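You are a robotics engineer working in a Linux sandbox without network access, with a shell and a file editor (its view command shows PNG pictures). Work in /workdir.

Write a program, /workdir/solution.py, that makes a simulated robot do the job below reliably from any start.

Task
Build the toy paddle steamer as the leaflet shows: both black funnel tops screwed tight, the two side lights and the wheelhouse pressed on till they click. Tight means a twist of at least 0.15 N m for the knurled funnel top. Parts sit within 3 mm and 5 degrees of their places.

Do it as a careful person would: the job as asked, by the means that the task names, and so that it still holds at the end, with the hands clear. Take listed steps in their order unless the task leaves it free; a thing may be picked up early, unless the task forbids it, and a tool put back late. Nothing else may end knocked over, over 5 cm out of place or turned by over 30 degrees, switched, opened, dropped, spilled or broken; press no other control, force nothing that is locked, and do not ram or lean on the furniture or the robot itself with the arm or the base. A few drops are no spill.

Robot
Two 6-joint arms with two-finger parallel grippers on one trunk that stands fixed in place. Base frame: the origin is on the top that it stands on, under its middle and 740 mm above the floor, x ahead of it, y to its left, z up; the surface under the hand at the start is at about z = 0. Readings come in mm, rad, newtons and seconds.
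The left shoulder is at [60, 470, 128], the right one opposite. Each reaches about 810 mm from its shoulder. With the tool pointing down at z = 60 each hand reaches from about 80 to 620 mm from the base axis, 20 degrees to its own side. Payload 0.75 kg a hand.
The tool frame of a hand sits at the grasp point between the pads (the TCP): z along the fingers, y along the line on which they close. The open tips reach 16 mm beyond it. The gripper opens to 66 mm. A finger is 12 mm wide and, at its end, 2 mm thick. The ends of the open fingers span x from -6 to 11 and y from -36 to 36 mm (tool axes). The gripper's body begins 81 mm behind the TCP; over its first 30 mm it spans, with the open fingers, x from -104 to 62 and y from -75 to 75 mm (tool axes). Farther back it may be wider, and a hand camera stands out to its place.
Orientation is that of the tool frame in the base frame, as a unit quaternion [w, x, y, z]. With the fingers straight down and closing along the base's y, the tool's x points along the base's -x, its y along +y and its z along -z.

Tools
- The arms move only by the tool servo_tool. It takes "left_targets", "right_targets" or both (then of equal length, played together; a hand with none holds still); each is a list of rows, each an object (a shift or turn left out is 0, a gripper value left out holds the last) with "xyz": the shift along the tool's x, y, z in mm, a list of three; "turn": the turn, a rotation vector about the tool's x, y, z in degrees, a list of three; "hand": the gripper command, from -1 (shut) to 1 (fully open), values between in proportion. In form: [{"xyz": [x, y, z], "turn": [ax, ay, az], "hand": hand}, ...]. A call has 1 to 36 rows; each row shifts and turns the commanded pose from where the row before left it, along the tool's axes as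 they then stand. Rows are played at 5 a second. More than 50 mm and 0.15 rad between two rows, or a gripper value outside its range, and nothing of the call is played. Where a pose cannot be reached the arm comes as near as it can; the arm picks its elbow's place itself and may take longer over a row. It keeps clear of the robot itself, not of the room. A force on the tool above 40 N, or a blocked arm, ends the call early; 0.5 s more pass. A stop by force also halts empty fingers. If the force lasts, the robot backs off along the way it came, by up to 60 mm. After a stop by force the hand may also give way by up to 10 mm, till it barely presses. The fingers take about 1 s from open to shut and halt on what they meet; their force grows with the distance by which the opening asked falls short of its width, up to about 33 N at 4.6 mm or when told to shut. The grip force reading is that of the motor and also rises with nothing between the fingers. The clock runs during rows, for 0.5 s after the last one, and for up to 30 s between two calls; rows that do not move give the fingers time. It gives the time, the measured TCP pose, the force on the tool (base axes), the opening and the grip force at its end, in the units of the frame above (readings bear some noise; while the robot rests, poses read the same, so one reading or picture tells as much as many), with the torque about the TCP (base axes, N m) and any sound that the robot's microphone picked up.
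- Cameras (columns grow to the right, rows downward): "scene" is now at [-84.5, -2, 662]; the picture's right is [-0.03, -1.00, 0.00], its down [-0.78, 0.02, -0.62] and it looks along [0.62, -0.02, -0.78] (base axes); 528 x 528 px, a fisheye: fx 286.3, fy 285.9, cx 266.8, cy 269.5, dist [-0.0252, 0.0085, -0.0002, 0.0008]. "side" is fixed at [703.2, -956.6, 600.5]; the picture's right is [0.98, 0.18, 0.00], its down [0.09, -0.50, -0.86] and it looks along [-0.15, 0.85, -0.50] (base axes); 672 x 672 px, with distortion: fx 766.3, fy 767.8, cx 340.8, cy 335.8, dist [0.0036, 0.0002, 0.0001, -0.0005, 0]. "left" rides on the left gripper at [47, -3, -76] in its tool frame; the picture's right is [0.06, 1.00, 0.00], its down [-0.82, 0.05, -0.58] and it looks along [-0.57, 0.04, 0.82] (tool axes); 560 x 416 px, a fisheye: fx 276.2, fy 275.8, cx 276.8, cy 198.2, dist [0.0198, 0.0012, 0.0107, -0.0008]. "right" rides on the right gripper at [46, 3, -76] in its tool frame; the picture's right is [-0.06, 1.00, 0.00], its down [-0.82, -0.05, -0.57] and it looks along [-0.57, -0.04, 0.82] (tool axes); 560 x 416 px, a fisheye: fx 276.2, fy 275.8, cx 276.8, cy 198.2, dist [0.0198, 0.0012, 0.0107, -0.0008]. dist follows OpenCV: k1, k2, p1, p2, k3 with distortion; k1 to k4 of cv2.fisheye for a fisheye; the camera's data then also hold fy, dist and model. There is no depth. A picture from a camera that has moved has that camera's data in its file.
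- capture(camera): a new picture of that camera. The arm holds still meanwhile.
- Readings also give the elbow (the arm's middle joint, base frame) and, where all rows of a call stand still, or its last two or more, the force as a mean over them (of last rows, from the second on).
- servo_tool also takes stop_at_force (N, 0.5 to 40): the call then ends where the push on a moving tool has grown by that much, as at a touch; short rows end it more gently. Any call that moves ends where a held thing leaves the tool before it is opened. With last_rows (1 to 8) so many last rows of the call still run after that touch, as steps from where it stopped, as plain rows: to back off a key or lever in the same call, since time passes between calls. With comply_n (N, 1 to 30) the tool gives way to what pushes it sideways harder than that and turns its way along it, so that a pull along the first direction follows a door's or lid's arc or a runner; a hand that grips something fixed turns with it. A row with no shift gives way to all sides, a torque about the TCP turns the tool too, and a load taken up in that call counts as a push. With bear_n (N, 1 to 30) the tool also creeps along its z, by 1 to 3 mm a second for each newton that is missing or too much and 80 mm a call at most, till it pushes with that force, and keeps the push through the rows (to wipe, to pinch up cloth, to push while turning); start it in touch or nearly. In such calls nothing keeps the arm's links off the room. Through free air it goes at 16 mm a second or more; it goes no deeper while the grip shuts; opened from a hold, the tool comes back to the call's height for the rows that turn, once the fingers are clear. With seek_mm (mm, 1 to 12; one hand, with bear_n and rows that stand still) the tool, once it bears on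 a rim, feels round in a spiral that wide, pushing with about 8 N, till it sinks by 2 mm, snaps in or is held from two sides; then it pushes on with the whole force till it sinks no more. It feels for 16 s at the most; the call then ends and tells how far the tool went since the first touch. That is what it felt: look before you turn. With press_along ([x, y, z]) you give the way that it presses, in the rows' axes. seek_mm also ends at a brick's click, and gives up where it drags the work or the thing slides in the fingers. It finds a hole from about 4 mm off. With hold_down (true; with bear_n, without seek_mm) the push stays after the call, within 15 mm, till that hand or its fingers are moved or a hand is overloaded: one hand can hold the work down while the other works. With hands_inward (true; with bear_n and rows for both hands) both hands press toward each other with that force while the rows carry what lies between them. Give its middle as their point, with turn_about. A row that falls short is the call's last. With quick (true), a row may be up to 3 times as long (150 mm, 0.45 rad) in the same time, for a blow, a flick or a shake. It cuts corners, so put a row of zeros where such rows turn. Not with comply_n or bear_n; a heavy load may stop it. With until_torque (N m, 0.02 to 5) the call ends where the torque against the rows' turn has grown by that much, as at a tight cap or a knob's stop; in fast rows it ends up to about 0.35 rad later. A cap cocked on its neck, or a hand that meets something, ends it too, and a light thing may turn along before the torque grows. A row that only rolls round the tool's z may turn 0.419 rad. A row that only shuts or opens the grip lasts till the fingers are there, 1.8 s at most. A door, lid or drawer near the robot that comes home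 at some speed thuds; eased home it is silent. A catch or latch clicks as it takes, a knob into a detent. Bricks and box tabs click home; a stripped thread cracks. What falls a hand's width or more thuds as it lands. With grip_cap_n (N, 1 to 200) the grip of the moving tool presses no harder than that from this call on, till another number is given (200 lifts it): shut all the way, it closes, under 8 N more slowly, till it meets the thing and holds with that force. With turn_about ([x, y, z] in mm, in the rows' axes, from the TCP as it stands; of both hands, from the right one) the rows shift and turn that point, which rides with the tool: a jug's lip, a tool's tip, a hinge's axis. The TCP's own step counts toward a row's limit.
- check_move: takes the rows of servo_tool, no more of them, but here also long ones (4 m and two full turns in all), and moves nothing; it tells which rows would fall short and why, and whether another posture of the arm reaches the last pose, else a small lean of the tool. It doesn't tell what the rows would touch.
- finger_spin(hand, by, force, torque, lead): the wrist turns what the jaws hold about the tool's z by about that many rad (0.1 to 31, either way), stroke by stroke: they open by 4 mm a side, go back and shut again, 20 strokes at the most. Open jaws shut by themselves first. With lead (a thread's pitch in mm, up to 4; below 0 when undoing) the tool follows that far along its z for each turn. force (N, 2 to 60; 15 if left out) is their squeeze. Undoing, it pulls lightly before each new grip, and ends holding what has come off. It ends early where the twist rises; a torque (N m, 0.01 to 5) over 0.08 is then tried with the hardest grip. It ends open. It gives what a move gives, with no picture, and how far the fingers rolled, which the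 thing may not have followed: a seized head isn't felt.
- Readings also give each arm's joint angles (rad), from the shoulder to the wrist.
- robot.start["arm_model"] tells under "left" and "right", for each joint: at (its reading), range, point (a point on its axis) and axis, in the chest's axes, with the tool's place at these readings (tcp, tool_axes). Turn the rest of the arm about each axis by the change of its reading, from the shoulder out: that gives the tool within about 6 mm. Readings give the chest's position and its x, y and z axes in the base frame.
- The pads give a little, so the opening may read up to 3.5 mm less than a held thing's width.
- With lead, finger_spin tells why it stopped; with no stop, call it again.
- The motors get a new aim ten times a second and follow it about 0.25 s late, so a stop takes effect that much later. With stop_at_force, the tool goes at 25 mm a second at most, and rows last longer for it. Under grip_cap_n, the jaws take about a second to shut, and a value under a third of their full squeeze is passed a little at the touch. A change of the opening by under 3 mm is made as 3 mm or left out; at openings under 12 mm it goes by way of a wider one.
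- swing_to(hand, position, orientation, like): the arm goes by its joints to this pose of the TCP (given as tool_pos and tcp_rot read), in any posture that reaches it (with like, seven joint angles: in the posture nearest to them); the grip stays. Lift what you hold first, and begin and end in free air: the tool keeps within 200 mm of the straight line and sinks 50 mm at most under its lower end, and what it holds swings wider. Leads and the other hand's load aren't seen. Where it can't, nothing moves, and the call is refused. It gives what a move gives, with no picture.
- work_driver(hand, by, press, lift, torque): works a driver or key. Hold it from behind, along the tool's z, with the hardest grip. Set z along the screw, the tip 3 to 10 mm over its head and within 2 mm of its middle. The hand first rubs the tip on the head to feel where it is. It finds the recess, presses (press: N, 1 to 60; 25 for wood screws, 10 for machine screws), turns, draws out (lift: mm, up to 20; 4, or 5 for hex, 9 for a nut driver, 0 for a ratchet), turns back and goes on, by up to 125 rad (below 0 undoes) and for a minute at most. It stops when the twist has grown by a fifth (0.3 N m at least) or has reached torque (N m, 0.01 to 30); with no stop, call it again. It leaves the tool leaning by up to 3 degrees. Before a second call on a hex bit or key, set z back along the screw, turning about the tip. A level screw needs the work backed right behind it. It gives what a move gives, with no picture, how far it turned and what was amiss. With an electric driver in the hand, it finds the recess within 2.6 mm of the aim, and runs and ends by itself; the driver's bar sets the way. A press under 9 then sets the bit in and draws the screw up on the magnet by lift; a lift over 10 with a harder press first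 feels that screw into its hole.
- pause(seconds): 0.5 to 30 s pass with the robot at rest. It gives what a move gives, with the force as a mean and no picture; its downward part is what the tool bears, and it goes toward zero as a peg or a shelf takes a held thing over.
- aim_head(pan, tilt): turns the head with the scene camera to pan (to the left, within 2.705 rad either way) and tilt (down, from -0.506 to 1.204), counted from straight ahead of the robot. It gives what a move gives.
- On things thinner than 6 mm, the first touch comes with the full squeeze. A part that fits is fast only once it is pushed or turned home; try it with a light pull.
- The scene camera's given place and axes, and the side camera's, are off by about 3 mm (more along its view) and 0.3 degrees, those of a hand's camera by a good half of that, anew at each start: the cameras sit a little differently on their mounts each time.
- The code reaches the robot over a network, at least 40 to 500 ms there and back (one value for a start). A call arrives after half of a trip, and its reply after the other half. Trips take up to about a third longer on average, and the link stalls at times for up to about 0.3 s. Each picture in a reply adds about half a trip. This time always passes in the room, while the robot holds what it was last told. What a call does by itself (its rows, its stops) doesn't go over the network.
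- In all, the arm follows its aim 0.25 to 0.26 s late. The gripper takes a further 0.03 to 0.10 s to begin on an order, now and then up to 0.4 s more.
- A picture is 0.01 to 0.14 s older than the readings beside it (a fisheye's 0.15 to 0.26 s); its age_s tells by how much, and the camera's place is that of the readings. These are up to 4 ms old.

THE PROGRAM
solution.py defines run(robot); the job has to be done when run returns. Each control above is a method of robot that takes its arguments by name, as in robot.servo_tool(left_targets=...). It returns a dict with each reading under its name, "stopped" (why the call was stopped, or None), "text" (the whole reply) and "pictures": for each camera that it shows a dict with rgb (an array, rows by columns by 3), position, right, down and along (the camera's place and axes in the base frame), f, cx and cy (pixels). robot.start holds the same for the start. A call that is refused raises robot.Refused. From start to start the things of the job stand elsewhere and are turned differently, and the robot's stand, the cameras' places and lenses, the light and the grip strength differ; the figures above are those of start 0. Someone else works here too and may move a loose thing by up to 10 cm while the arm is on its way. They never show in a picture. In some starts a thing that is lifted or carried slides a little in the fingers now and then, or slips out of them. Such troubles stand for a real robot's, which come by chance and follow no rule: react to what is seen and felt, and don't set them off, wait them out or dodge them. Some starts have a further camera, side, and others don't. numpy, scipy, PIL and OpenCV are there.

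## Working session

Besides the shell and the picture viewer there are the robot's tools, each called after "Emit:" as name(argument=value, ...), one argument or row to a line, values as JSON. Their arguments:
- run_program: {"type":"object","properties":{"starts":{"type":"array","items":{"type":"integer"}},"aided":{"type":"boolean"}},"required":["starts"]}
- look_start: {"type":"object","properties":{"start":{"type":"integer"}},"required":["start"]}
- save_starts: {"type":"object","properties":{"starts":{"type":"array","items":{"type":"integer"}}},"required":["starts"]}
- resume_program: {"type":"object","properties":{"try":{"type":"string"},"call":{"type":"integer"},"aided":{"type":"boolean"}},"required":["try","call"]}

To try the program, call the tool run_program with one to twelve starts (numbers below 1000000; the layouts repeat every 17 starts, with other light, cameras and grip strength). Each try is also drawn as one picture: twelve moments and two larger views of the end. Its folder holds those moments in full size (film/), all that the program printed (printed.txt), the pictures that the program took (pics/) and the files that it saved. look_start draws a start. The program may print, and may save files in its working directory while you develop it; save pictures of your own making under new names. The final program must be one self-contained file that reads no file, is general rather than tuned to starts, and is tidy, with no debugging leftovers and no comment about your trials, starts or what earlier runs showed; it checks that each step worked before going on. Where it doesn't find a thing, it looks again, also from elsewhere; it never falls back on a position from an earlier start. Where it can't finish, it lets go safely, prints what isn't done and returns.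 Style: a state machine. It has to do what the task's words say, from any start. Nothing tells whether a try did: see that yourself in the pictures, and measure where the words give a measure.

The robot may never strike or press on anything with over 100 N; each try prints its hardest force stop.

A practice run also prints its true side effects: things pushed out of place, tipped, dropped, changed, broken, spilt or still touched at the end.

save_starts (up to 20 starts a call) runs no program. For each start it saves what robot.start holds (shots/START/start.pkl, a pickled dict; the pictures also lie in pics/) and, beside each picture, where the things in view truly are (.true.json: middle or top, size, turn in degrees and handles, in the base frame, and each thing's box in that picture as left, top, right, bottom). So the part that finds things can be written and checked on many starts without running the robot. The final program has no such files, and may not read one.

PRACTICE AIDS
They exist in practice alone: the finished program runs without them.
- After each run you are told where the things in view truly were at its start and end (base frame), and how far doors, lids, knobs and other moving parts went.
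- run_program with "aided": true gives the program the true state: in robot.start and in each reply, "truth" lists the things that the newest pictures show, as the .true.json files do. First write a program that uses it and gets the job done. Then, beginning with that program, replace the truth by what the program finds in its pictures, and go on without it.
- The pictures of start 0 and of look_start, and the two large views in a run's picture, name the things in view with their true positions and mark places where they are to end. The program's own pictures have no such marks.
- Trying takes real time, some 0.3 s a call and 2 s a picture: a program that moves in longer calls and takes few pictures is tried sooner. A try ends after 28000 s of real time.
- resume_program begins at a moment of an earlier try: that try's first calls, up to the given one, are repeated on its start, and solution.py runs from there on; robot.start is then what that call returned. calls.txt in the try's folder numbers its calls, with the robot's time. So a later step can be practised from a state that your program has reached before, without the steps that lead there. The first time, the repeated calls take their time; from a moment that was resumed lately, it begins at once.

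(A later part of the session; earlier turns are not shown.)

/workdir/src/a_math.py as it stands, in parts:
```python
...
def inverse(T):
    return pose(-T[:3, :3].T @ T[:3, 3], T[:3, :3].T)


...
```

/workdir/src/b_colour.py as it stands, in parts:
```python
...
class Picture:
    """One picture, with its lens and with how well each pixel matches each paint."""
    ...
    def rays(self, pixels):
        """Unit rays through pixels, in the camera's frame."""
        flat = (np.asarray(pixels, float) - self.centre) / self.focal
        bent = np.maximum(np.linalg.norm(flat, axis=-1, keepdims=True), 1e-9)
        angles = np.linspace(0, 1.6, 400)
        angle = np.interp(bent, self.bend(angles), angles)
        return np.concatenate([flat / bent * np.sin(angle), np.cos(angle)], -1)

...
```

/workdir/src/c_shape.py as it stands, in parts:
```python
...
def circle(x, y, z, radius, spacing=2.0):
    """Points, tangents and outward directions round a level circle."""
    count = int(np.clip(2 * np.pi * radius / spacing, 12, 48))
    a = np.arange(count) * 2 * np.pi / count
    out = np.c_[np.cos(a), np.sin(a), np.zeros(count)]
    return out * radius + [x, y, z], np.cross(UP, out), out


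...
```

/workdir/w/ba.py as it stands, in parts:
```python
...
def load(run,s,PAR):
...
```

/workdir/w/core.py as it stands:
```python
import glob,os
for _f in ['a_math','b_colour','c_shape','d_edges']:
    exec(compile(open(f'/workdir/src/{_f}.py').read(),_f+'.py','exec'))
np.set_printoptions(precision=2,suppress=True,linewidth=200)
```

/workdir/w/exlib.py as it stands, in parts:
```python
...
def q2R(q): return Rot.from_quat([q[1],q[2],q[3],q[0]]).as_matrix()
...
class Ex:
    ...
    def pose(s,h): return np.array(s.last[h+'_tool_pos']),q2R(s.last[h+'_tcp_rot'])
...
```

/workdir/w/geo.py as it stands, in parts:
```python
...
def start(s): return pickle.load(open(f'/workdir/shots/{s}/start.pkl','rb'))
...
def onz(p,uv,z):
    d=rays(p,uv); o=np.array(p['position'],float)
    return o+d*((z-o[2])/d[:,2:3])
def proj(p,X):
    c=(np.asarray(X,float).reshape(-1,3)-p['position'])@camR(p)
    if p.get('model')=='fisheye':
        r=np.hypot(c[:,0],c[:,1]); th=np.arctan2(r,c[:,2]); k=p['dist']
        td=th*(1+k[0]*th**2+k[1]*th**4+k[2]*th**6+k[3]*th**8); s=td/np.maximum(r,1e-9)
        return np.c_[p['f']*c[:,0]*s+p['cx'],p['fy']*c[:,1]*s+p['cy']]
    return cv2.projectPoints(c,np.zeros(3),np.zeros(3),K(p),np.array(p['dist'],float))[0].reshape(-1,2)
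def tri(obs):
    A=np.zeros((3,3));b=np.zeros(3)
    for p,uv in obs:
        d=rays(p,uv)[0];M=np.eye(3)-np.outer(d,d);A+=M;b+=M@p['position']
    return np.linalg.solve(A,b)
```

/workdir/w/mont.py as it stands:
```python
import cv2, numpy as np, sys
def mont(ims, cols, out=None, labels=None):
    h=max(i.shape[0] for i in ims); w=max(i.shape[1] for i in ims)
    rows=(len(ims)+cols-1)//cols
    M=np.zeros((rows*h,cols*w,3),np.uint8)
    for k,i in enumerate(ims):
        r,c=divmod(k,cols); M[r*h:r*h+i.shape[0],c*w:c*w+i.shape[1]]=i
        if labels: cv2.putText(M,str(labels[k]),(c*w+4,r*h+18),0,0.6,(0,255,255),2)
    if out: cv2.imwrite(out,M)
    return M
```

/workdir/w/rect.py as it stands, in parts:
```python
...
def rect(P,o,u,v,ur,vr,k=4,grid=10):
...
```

View /workdir/w/t.png

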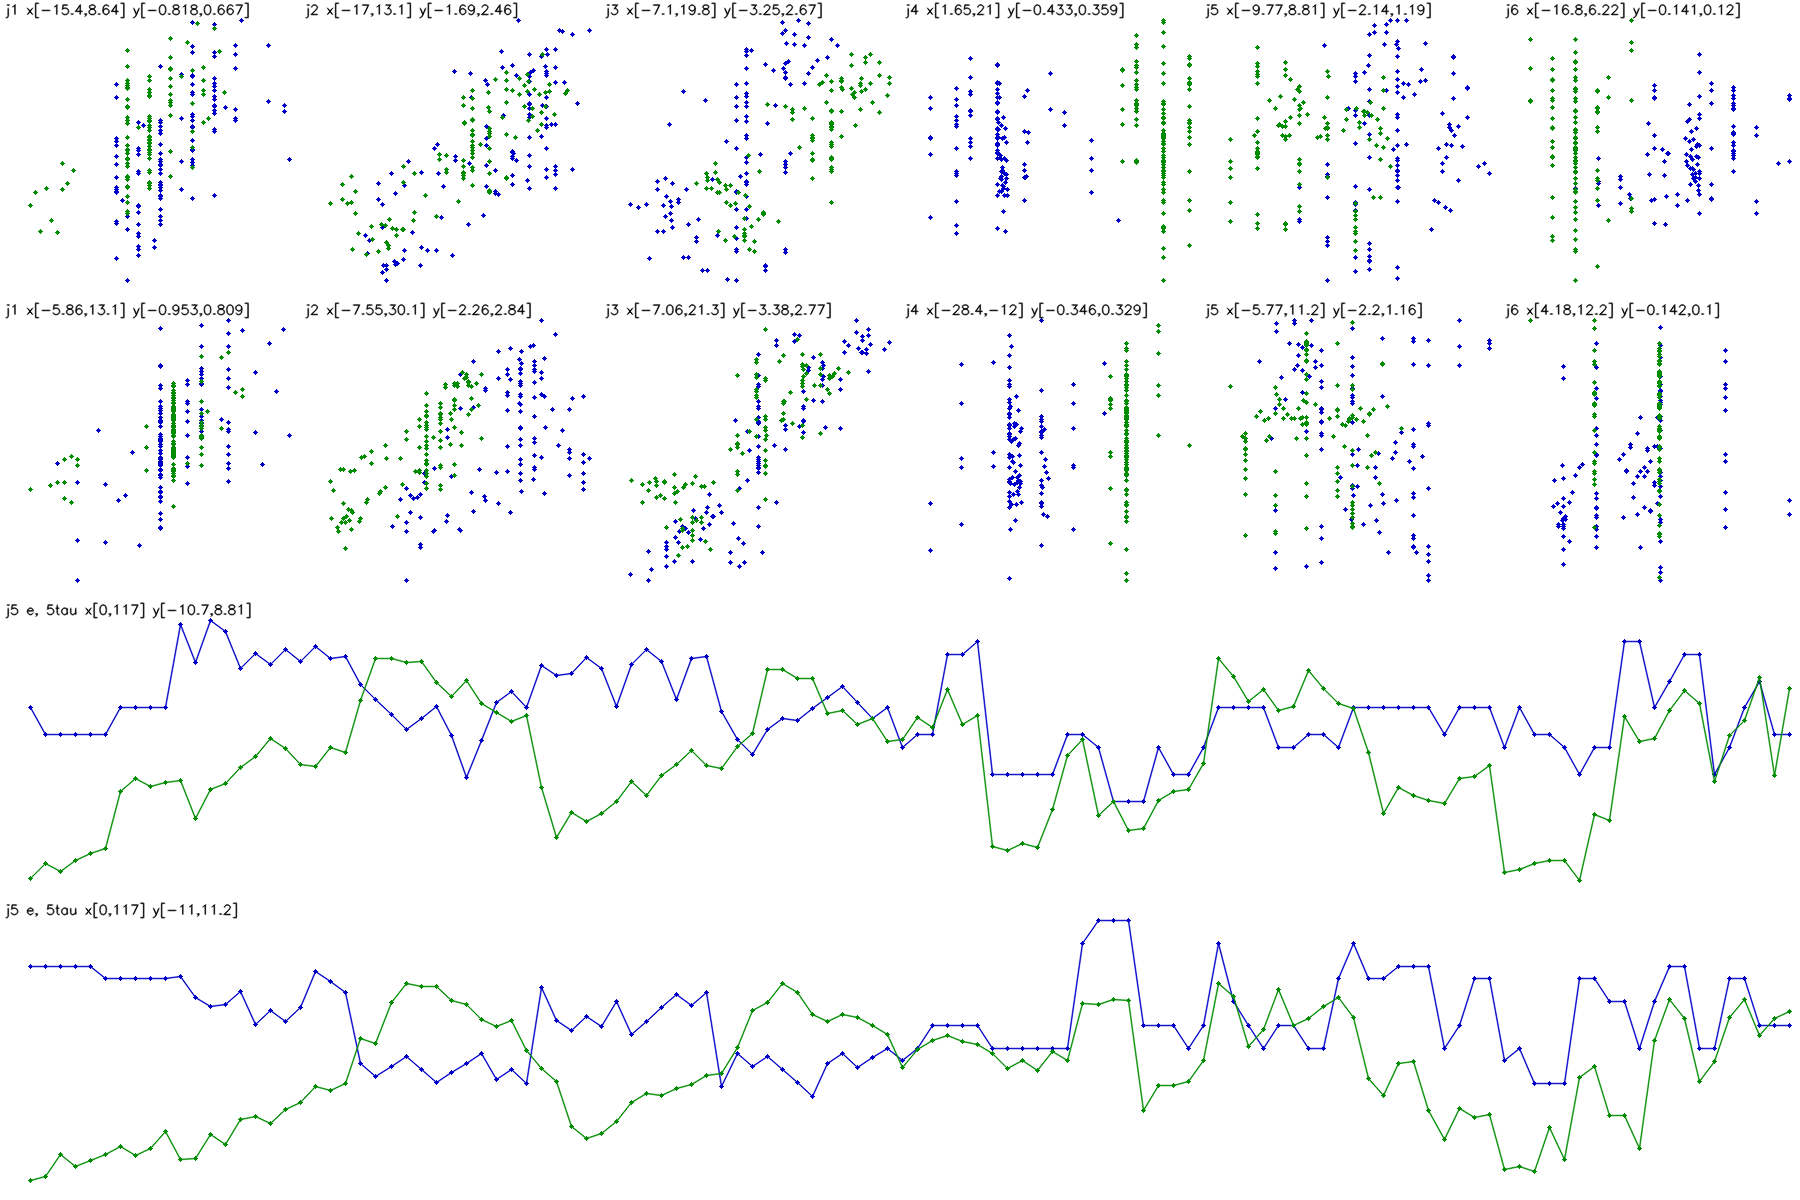

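```bash
cd /workdir/w; cat > t9.py <<'E'
from rect import *
from exlib import q2R
ims=[]
L=pickle.load(open('../runs/005_start0/log.pkl','rb'));i0=max(i for i,l in enumerate(L) if l[0]=='capture')
items=[(L[i0][2]['pictures']['side'],L[i0-1][2],'right')]
L=pickle.load(open('../runs/005_start6/log.pkl','rb'));items.append((L[i0][2]['pictures']['side'],L[i0-1][2],'right'))
for s in range(17):
    S=start(s)
    if 'side' in S['pictures']:
        P=S['pictures']['side']
        for h in ('left','right'):
            R=q2R(S[h+'_tcp_rot']);d=np.array(S[h+'_tool_pos'])-P['position'];uv=proj(P,[S[h+'_tool_pos']])[0]
            print(s,h,np.round(R.T@d),np.round(uv))
for P,r,h in items:
    R=q2R(r[h+'_tcp_rot']);o=np.array(r[h+'_tool_pos']);print(R.T@(o-P['position']))
    im=rect(P,o,-R[:,0],-R[:,2],(-110,130),(-30,270),3.5,10);ims.append((255*(im/255.)**.5).astype(np.uint8))
mont(ims,2,'t.png')
E
python3 t9.py
```

```text
0 left [ 421. 1734.  357.] [285.  88.]
0 right [344. 900. 368.] [191. 225.]
1 left [ 644. -558.  158.] [528. 246.]
1 right [ 678. -848.  180.] [381. 213.]
2 left [ 567. -395.  234.] [596. 389.]
2 right [  590. -1255.   192.] [285. 266.]
3 left [ 771. 1536.  358.] [506. 145.]
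3 right [710. 726. 394.] [311. 241.]
4 left [ 553. -578.  227.] [552. 243.]
4 right [ 586. -873.  247.] [411. 187.]
5 left [ 676. -539.  318.] [540. 241.]
5 right [ 698. -746.  359.] [430. 208.]
6 left [ 603. -561.   16.] [606. 153.]
6 right [  514. -1440.    73.] [225. 179.]
7 left [ 603. -520.  161.] [579. 241.]
7 right [ 606. -810.  182.] [396. 203.]
8 left [1310. -300.  477.] [598. 318.]
8 right [ 1263. -1091.   505.] [279. 268.]
9 left [ 738. -374.   97.] [552. 223.]
9 right [  757. -1222.   169.] [160. 224.]
10 left [ 651. -546.  161.] [520. 262.]
10 right [ 695. -842.  179.] [368. 228.]
11 left [ 947. -608.  495.] [598. 340.]
11 right [  767. -1968.   503.] [174. 208.]
12 left [ 380. -548.  321.] [609. 271.]
12 right [ 389. -860.  371.] [480. 182.]
13 left [1285. -711.  728.] [605. 381.]
13 right [ 1256. -1538.   729.] [283. 268.]
14 left [ 331. -662.   43.] [604. 215.]
14 right [ 359. -947.   78.] [513. 204.]
15 left [ 587. -528.  240.] [577. 183.]
15 right [ 571. -817.  330.] [383. 174.]
16 left [ 909. -732.  326.] [549. 223.]
16 right [ 917. -943.  403.] [420. 217.]
[236.38 386.31 200.67]
[  262.61 -1327.73  -128.82]
```

View /workdir/w/t.png

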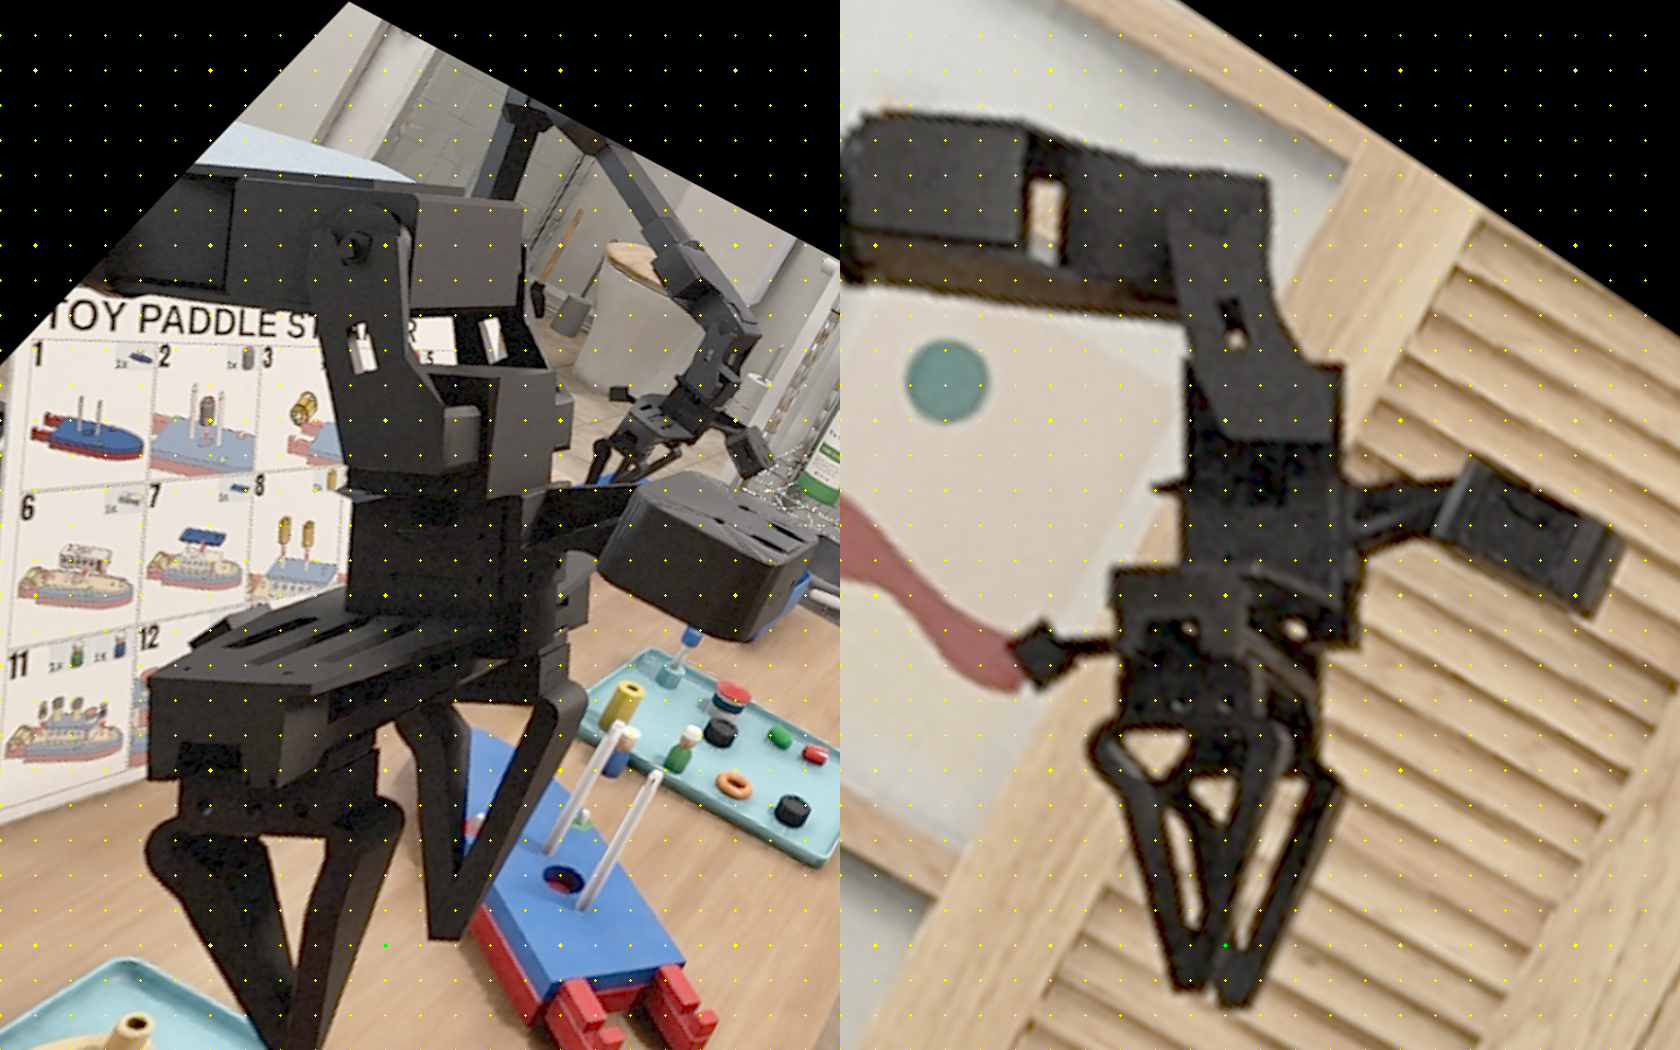

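```bash
cd /workdir/w; cat > t10.py <<'E'
from core import *
import pickle
from mont import *
L=pickle.load(open('../runs/005_start6/log.pkl','rb'))
im=[l[2]['pictures'][l[1]['camera']]['rgb'][:,:,::-1] for l in L if l[0]=='capture']
out=[]
for i in (1,5,9):
    a=(255*(im[i]/255.)**.45).astype(np.uint8)[110:416,260:560];a=cv2.resize(a,None,fx=3,fy=3,interpolation=cv2.INTER_CUBIC)
    for x in range(260,560,20):
        for y in range(120,416,20): cv2.circle(a,((x-260)*3+1,(y-110)*3+1),2 if x%100==0 and y%100==0 else 1,(0,0,255),-1)
    out.append(a)
mont(out[:2],2,'t.png')
E
python3 t10.py
```

```text
(no output)
```

View /workdir/w/t.png

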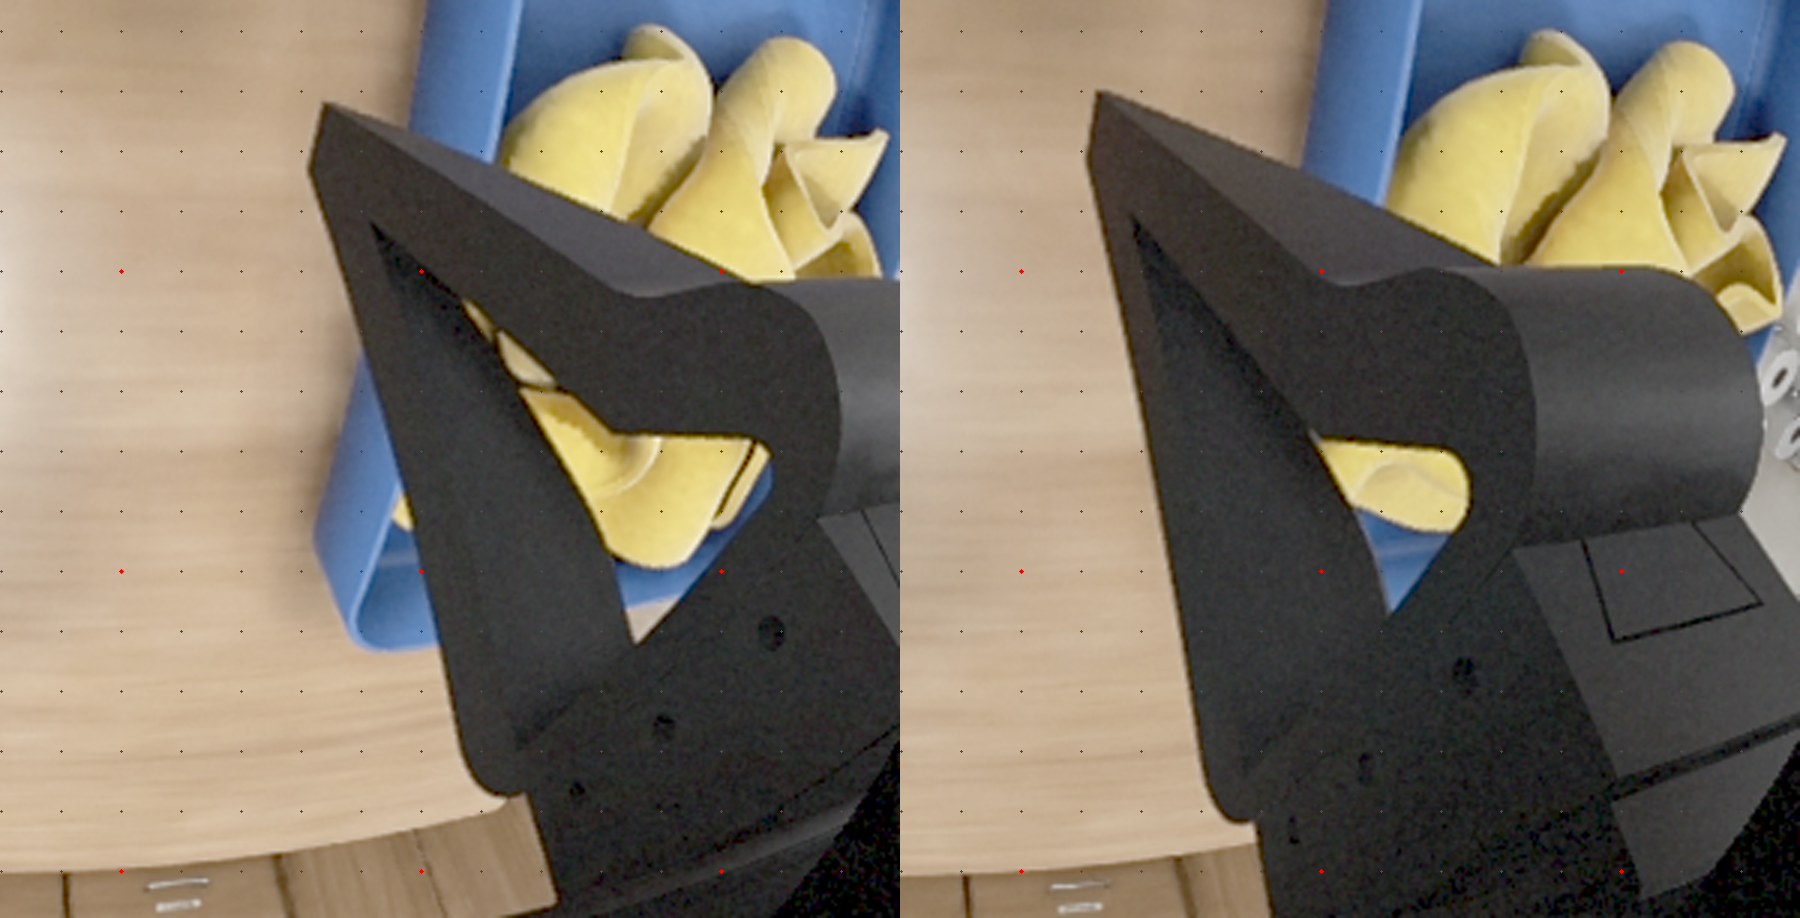

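```bash
cd /workdir/w; cat > t11.py <<'E'
from core import *
import pickle
from exlib import q2R
L=pickle.load(open('../runs/005_start6/log.pkl','rb'))
for s in (0,6):
  L=pickle.load(open(f'../runs/005_start{s}/log.pkl','rb'))
  I=[i for i,l in enumerate(L) if l[0]=='capture']
  for h,i in (('left',I[1]),('right',I[2])):
    pic=Picture(L[i][2]['pictures'][h]);r=L[I[1]-1][2];T=pose(r[h+'_tool_pos'],q2R(r[h+'_tcp_rot']));M=inverse(T)@pic.read_pose;print(s,h,M[:3,3],M[:3,:3].T.round(3).tolist(),pic.focal,pic.centre,pic.dist)
h='left';pic=Picture(L[I[1]][2]['pictures'][h]);T=pose(r[h+'_tool_pos'],q2R(r[h+'_tcp_rot']));M=inverse(T)@pic.read_pose
P={'A':((368,144),(326,139.7)),'B':((362.3,165.7),(321.7,162.3)),'apex':((383.7,184),(337,181)),'knee':((473,209),(406.3,205)),'kneein':((464.7,253.7),(397,254)),'far':((413.7,359.7),(362,371)),'base':((533,283),(463.7,292.7)),'kn':((538,240),(471,245))}
for k,(a,b) in P.items():
    A=0;B=0
    for uv,w in ((a,33),(b,16.5)):
        d=M[:3,:3]@pic.rays(np.array(uv));o=M[:3,3]-[0,w,0];N=np.eye(3)-np.outer(d,d);A=A+N;B=B+N@o
    d=M[:3,:3]@pic.rays(np.array(a));o=M[:3,3]-[0,33,0]
    print(k,np.linalg.solve(A,B),'on y=0:',o-d*o[1]/d[1])
for uv,x in (((538.7,281.7),22),((513,199),27),((547,255),29)):
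    d=M[:3,:3]@pic.rays(np.array(uv));o=M[:3,3]-[0,16.5,0];print(o+d*(x-o[0])/d[0])
E
python3 t11.py
```

```text
0 left [ 46.87  -2.62 -76.26] [[0.059, 0.998, 0.0], [-0.817, 0.048, -0.575], [-0.574, 0.034, 0.818]] [276.2 275.8] [276.8 198.2] [ 0.02  0.    0.01 -0.  ]
0 right [ 46.52   2.7  -76.15] [[-0.06, 0.998, 0.001], [-0.817, -0.048, -0.574], [-0.573, -0.035, 0.819]] [276.2 275.8] [276.8 198.2] [ 0.02  0.    0.01 -0.  ]
6 left [ 45.78  -2.31 -77.21] [[0.058, 0.998, -0.0], [-0.817, 0.047, -0.574], [-0.573, 0.033, 0.819]] [276.2 275.8] [276.8 198.2] [ 0.02  0.    0.01 -0.  ]
6 right [ 46.38   3.08 -76.32] [[-0.06, 0.998, 0.0], [-0.817, -0.049, -0.574], [-0.573, -0.035, 0.819]] [276.2 275.8] [276.8 198.2] [ 0.02  0.    0.01 -0.  ]
A [ 7.45  1.54 16.35] on y=0: [ 8.95  0.   12.41]
B [-1.95  1.18 16.16] on y=0: [-0.49  0.   13.1 ]
apex [ 1.09  3.25 -2.14] on y=0: [ 4.86  0.   -8.48]
knee [ 19.29   6.27 -39.79] on y=0: [ 23.22   0.   -45.48]
kneein [ 11.5    5.32 -44.67] on y=0: [ 15.87   0.   -49.04]
far [-27.46   8.55 -51.67] on y=0: [-13.09   0.   -56.09]
base [ 18.52   8.77 -59.18] on y=0: [ 23.91   0.   -62.82]
kn [ 23.9    9.34 -54.79] on y=0: [ 28.57   0.   -59.39]
[ 22.    21.15 -61.52]
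[ 27.    23.23 -47.29]
[ 29.    14.85 -62.54]
```

```bash
cd /workdir/w; cat > t12.py <<'E'
from geo import *; from mont import *
ims=[]
for s in (0,2,6,7,11,13):
    P=start(s)['pictures']['scene'];a=P['rgb'][230:420,130:410,::-1];ims.append(cv2.resize(a,None,fx=3,fy=3,interpolation=cv2.INTER_CUBIC))
mont(ims,2,'t.png')
ims=[]
for s in (0,8,6,13):
    P=start(s)['pictures']['side'];ims.append(P['rgb'][:,:,::-1])
mont(ims,2,'t2.png')
E
python3 t12.py
```

```text
(no output)
```

View /workdir/w/t.png

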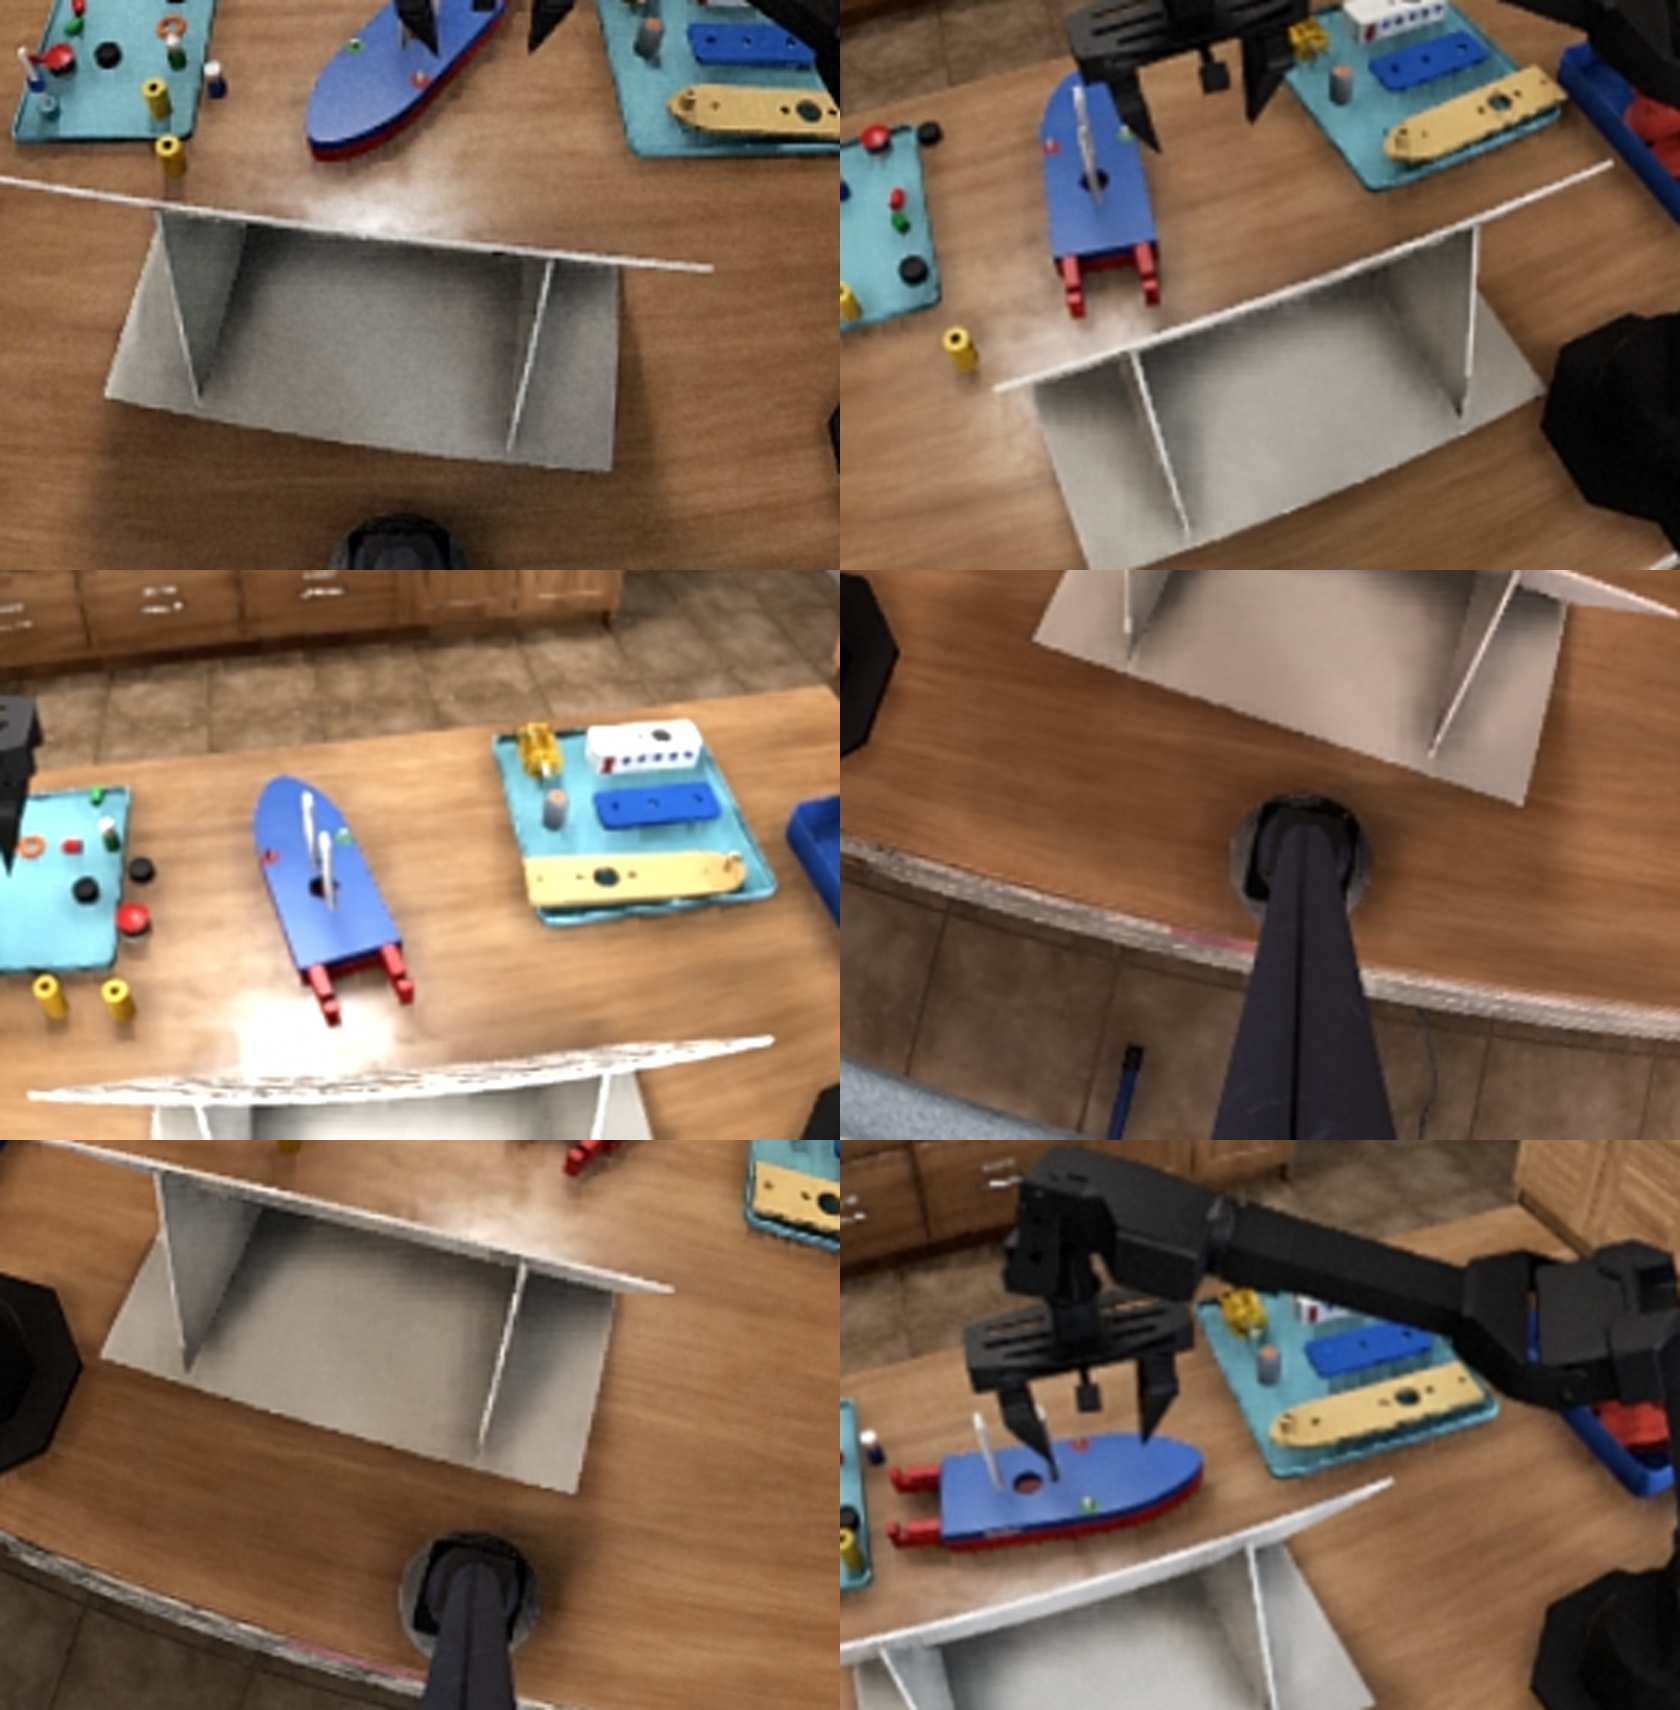

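View /workdir/w/t2.png

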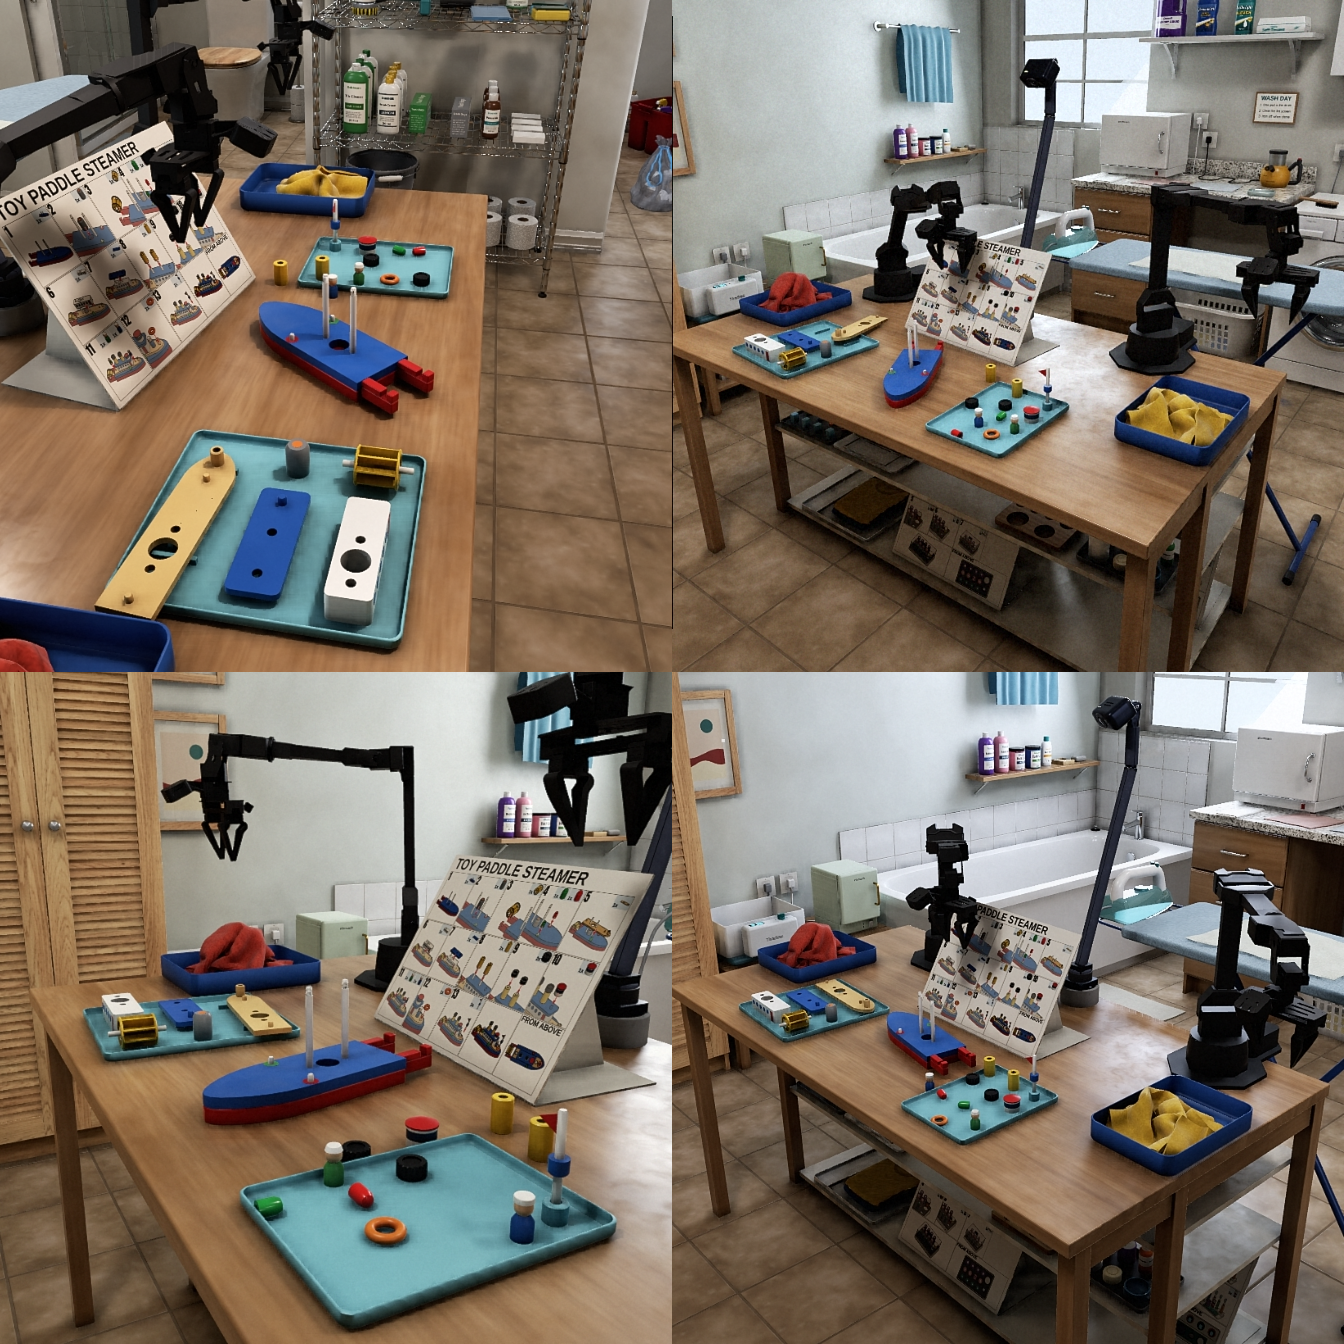

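```bash
cd /workdir/w; cat > t13.py <<'E'
from geo import *
np.set_printoptions(precision=1,suppress=True)
S=start(0)['pictures'];sc,sd=S['scene'],S['side']
print('rear',onz(sc,[(165,361.7),(334,386.7)],2),'side rear right',onz(sd,[(2,385)],1))
print('bottom',onz(sd,[(118,412),(258,272)],2))
a=(255*(sc['rgb']/255.)).astype(np.uint8)
print('top left',tri([(sc,(122,288)),(sd,(170,122))]))
print('top right at z',[onz(sc,[(367.3,319.3)],z)[0] for z in (240,250,260)])
S=start(6)['pictures'];sc,sd=S['scene'],S['side']
print('6 bottom',onz(sd,[(375,1027-672),(535,1106-672)],2),'rear',onz(sd,[(656,1084-672)],1))
print('6 top',tri([(sc,(130+772/3,230+(1041-570)/3)),(sd,(453,855-672))]),tri([(sc,(130+28/3,230+(1096-570)/3)),(sd,(654,872-672))]))
for s in range(17):
    S=start(s);print(s,np.array(S['left_tool_pos']),np.array(S['right_tool_pos']),np.array(S['pictures']['scene']['position']),S['chest position'],S['head pan, tilt'])
E
python3 t13.py
```

```text
rear [[ 149.8  247.3    2. ]
 [  80.2 -165.5    2. ]] side rear right [[  80.2 -161.5    1. ]]
bottom [[ 267.4 -194.5    2. ]
 [ 335.2  253.1    2. ]]
top left [195.7 260.3 262.8]
top right at z [array([ 134.7, -182.6,  240. ]), array([ 129.5, -178.4,  250. ]), array([ 124.3, -174.1,  260. ])]
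6 bottom [[ 292.2 -214.2    2. ]
 [ 298.1  156.     2. ]] rear [[112.  171.5   1. ]]
6 top [ 118.  -258.5  260.6] [145.6 163.6 264.5]
0 [268.8 767.  213. ] [344.9 -66.4 221.1] [-84.5  -2.  662. ] [-0.1, -0.0, 128.3] [-0.026, 0.901]
1 [364.6 203.4 222.7] [337.6 -97.8 221.6] [-93.2 -18.3 654.3] [0.0, 0.1, 128.1] [-0.267, 1.005]
2 [332.1 710.2 212.6] [ 319.1 -149.7  262.2] [-84.1 -30.  671.7] [-0.2, 0.1, 127.9] [-0.377, 0.777]
3 [282.9 757.4 244.6] [346.9 -55.7 220.5] [-70.2 -17.6 698.4] [0.0, -0.0, 127.8] [-0.194, 0.471]
4 [360.5 210.5 222.5] [337.7 -97.5 221.4] [-79.6 -21.6 674.6] [0.0, 0.0, 128.0] [-0.262, 0.742]
5 [339.4  96.8 242.5] [ 326.7 -131.4  222.4] [-92.2 -15.8 654.8] [0.1, -0.0, 127.9] [-0.229, 1.0]
6 [283.6 212.2 319.3] [ 366.9 -665.7  255.3] [-73.9 -14.1 683.6] [0.2, -0.1, 128.0] [-0.162, 0.637]
7 [340.2 242.9 223.4] [346.3 -59.5 221. ] [-105.4   12.1  642.2] [-0.0, 0.0, 128.1] [0.218, 1.201]
8 [229.3 786.1 235.7] [286.4 -10.5 220.8] [-86.8 -11.7 660.2] [-0.1, -0.1, 128.0] [-0.157, 0.925]
9 [407.9 383.3 269.1] [ 394.6 -470.1  202.1] [-71.6 -19.2 693.7] [-0.1, -0.0, 128.1] [-0.213, 0.524]
10 [366.6 199.7 222.5] [ 333.7 -110.5  222.1] [-84.3 -19.3 665.8] [-0.2, -0.0, 128.0] [-0.25, 0.852]
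11 [210.3 690.4 282.5] [ 374.4 -652.6  251.8] [-94.4  17.7 652.9] [0.0, 0.1, 127.9] [0.264, 1.028]
12 [341.4 241.9 250.5] [341.3 -85.2 221.2] [-89.8 -28.8 662.5] [-0.1, 0.0, 128.0] [-0.389, 0.894]
13 [297.5 744.4 213.4] [340.5 -87.5 221.1] [-79.4 -33.4 683.6] [-0.1, 0.0, 127.8] [-0.393, 0.637]
14 [290.5 202.4 269.6] [273.5 -89.6 263.6] [-81.6   3.5 666.3] [-0.0, -0.0, 128.0] [0.044, 0.843]
15 [325.6 264.1 287.6] [348.8 -40.6 220.4] [-79.2  -9.3 671. ] [-0.1, -0.0, 128.0] [-0.115, 0.785]
16 [330.5 124.6 265.9] [ 333.1 -112.1  221.5] [-84.2 -16.9 665. ] [0.0, -0.4, 128.2] [-0.22, 0.862]
```

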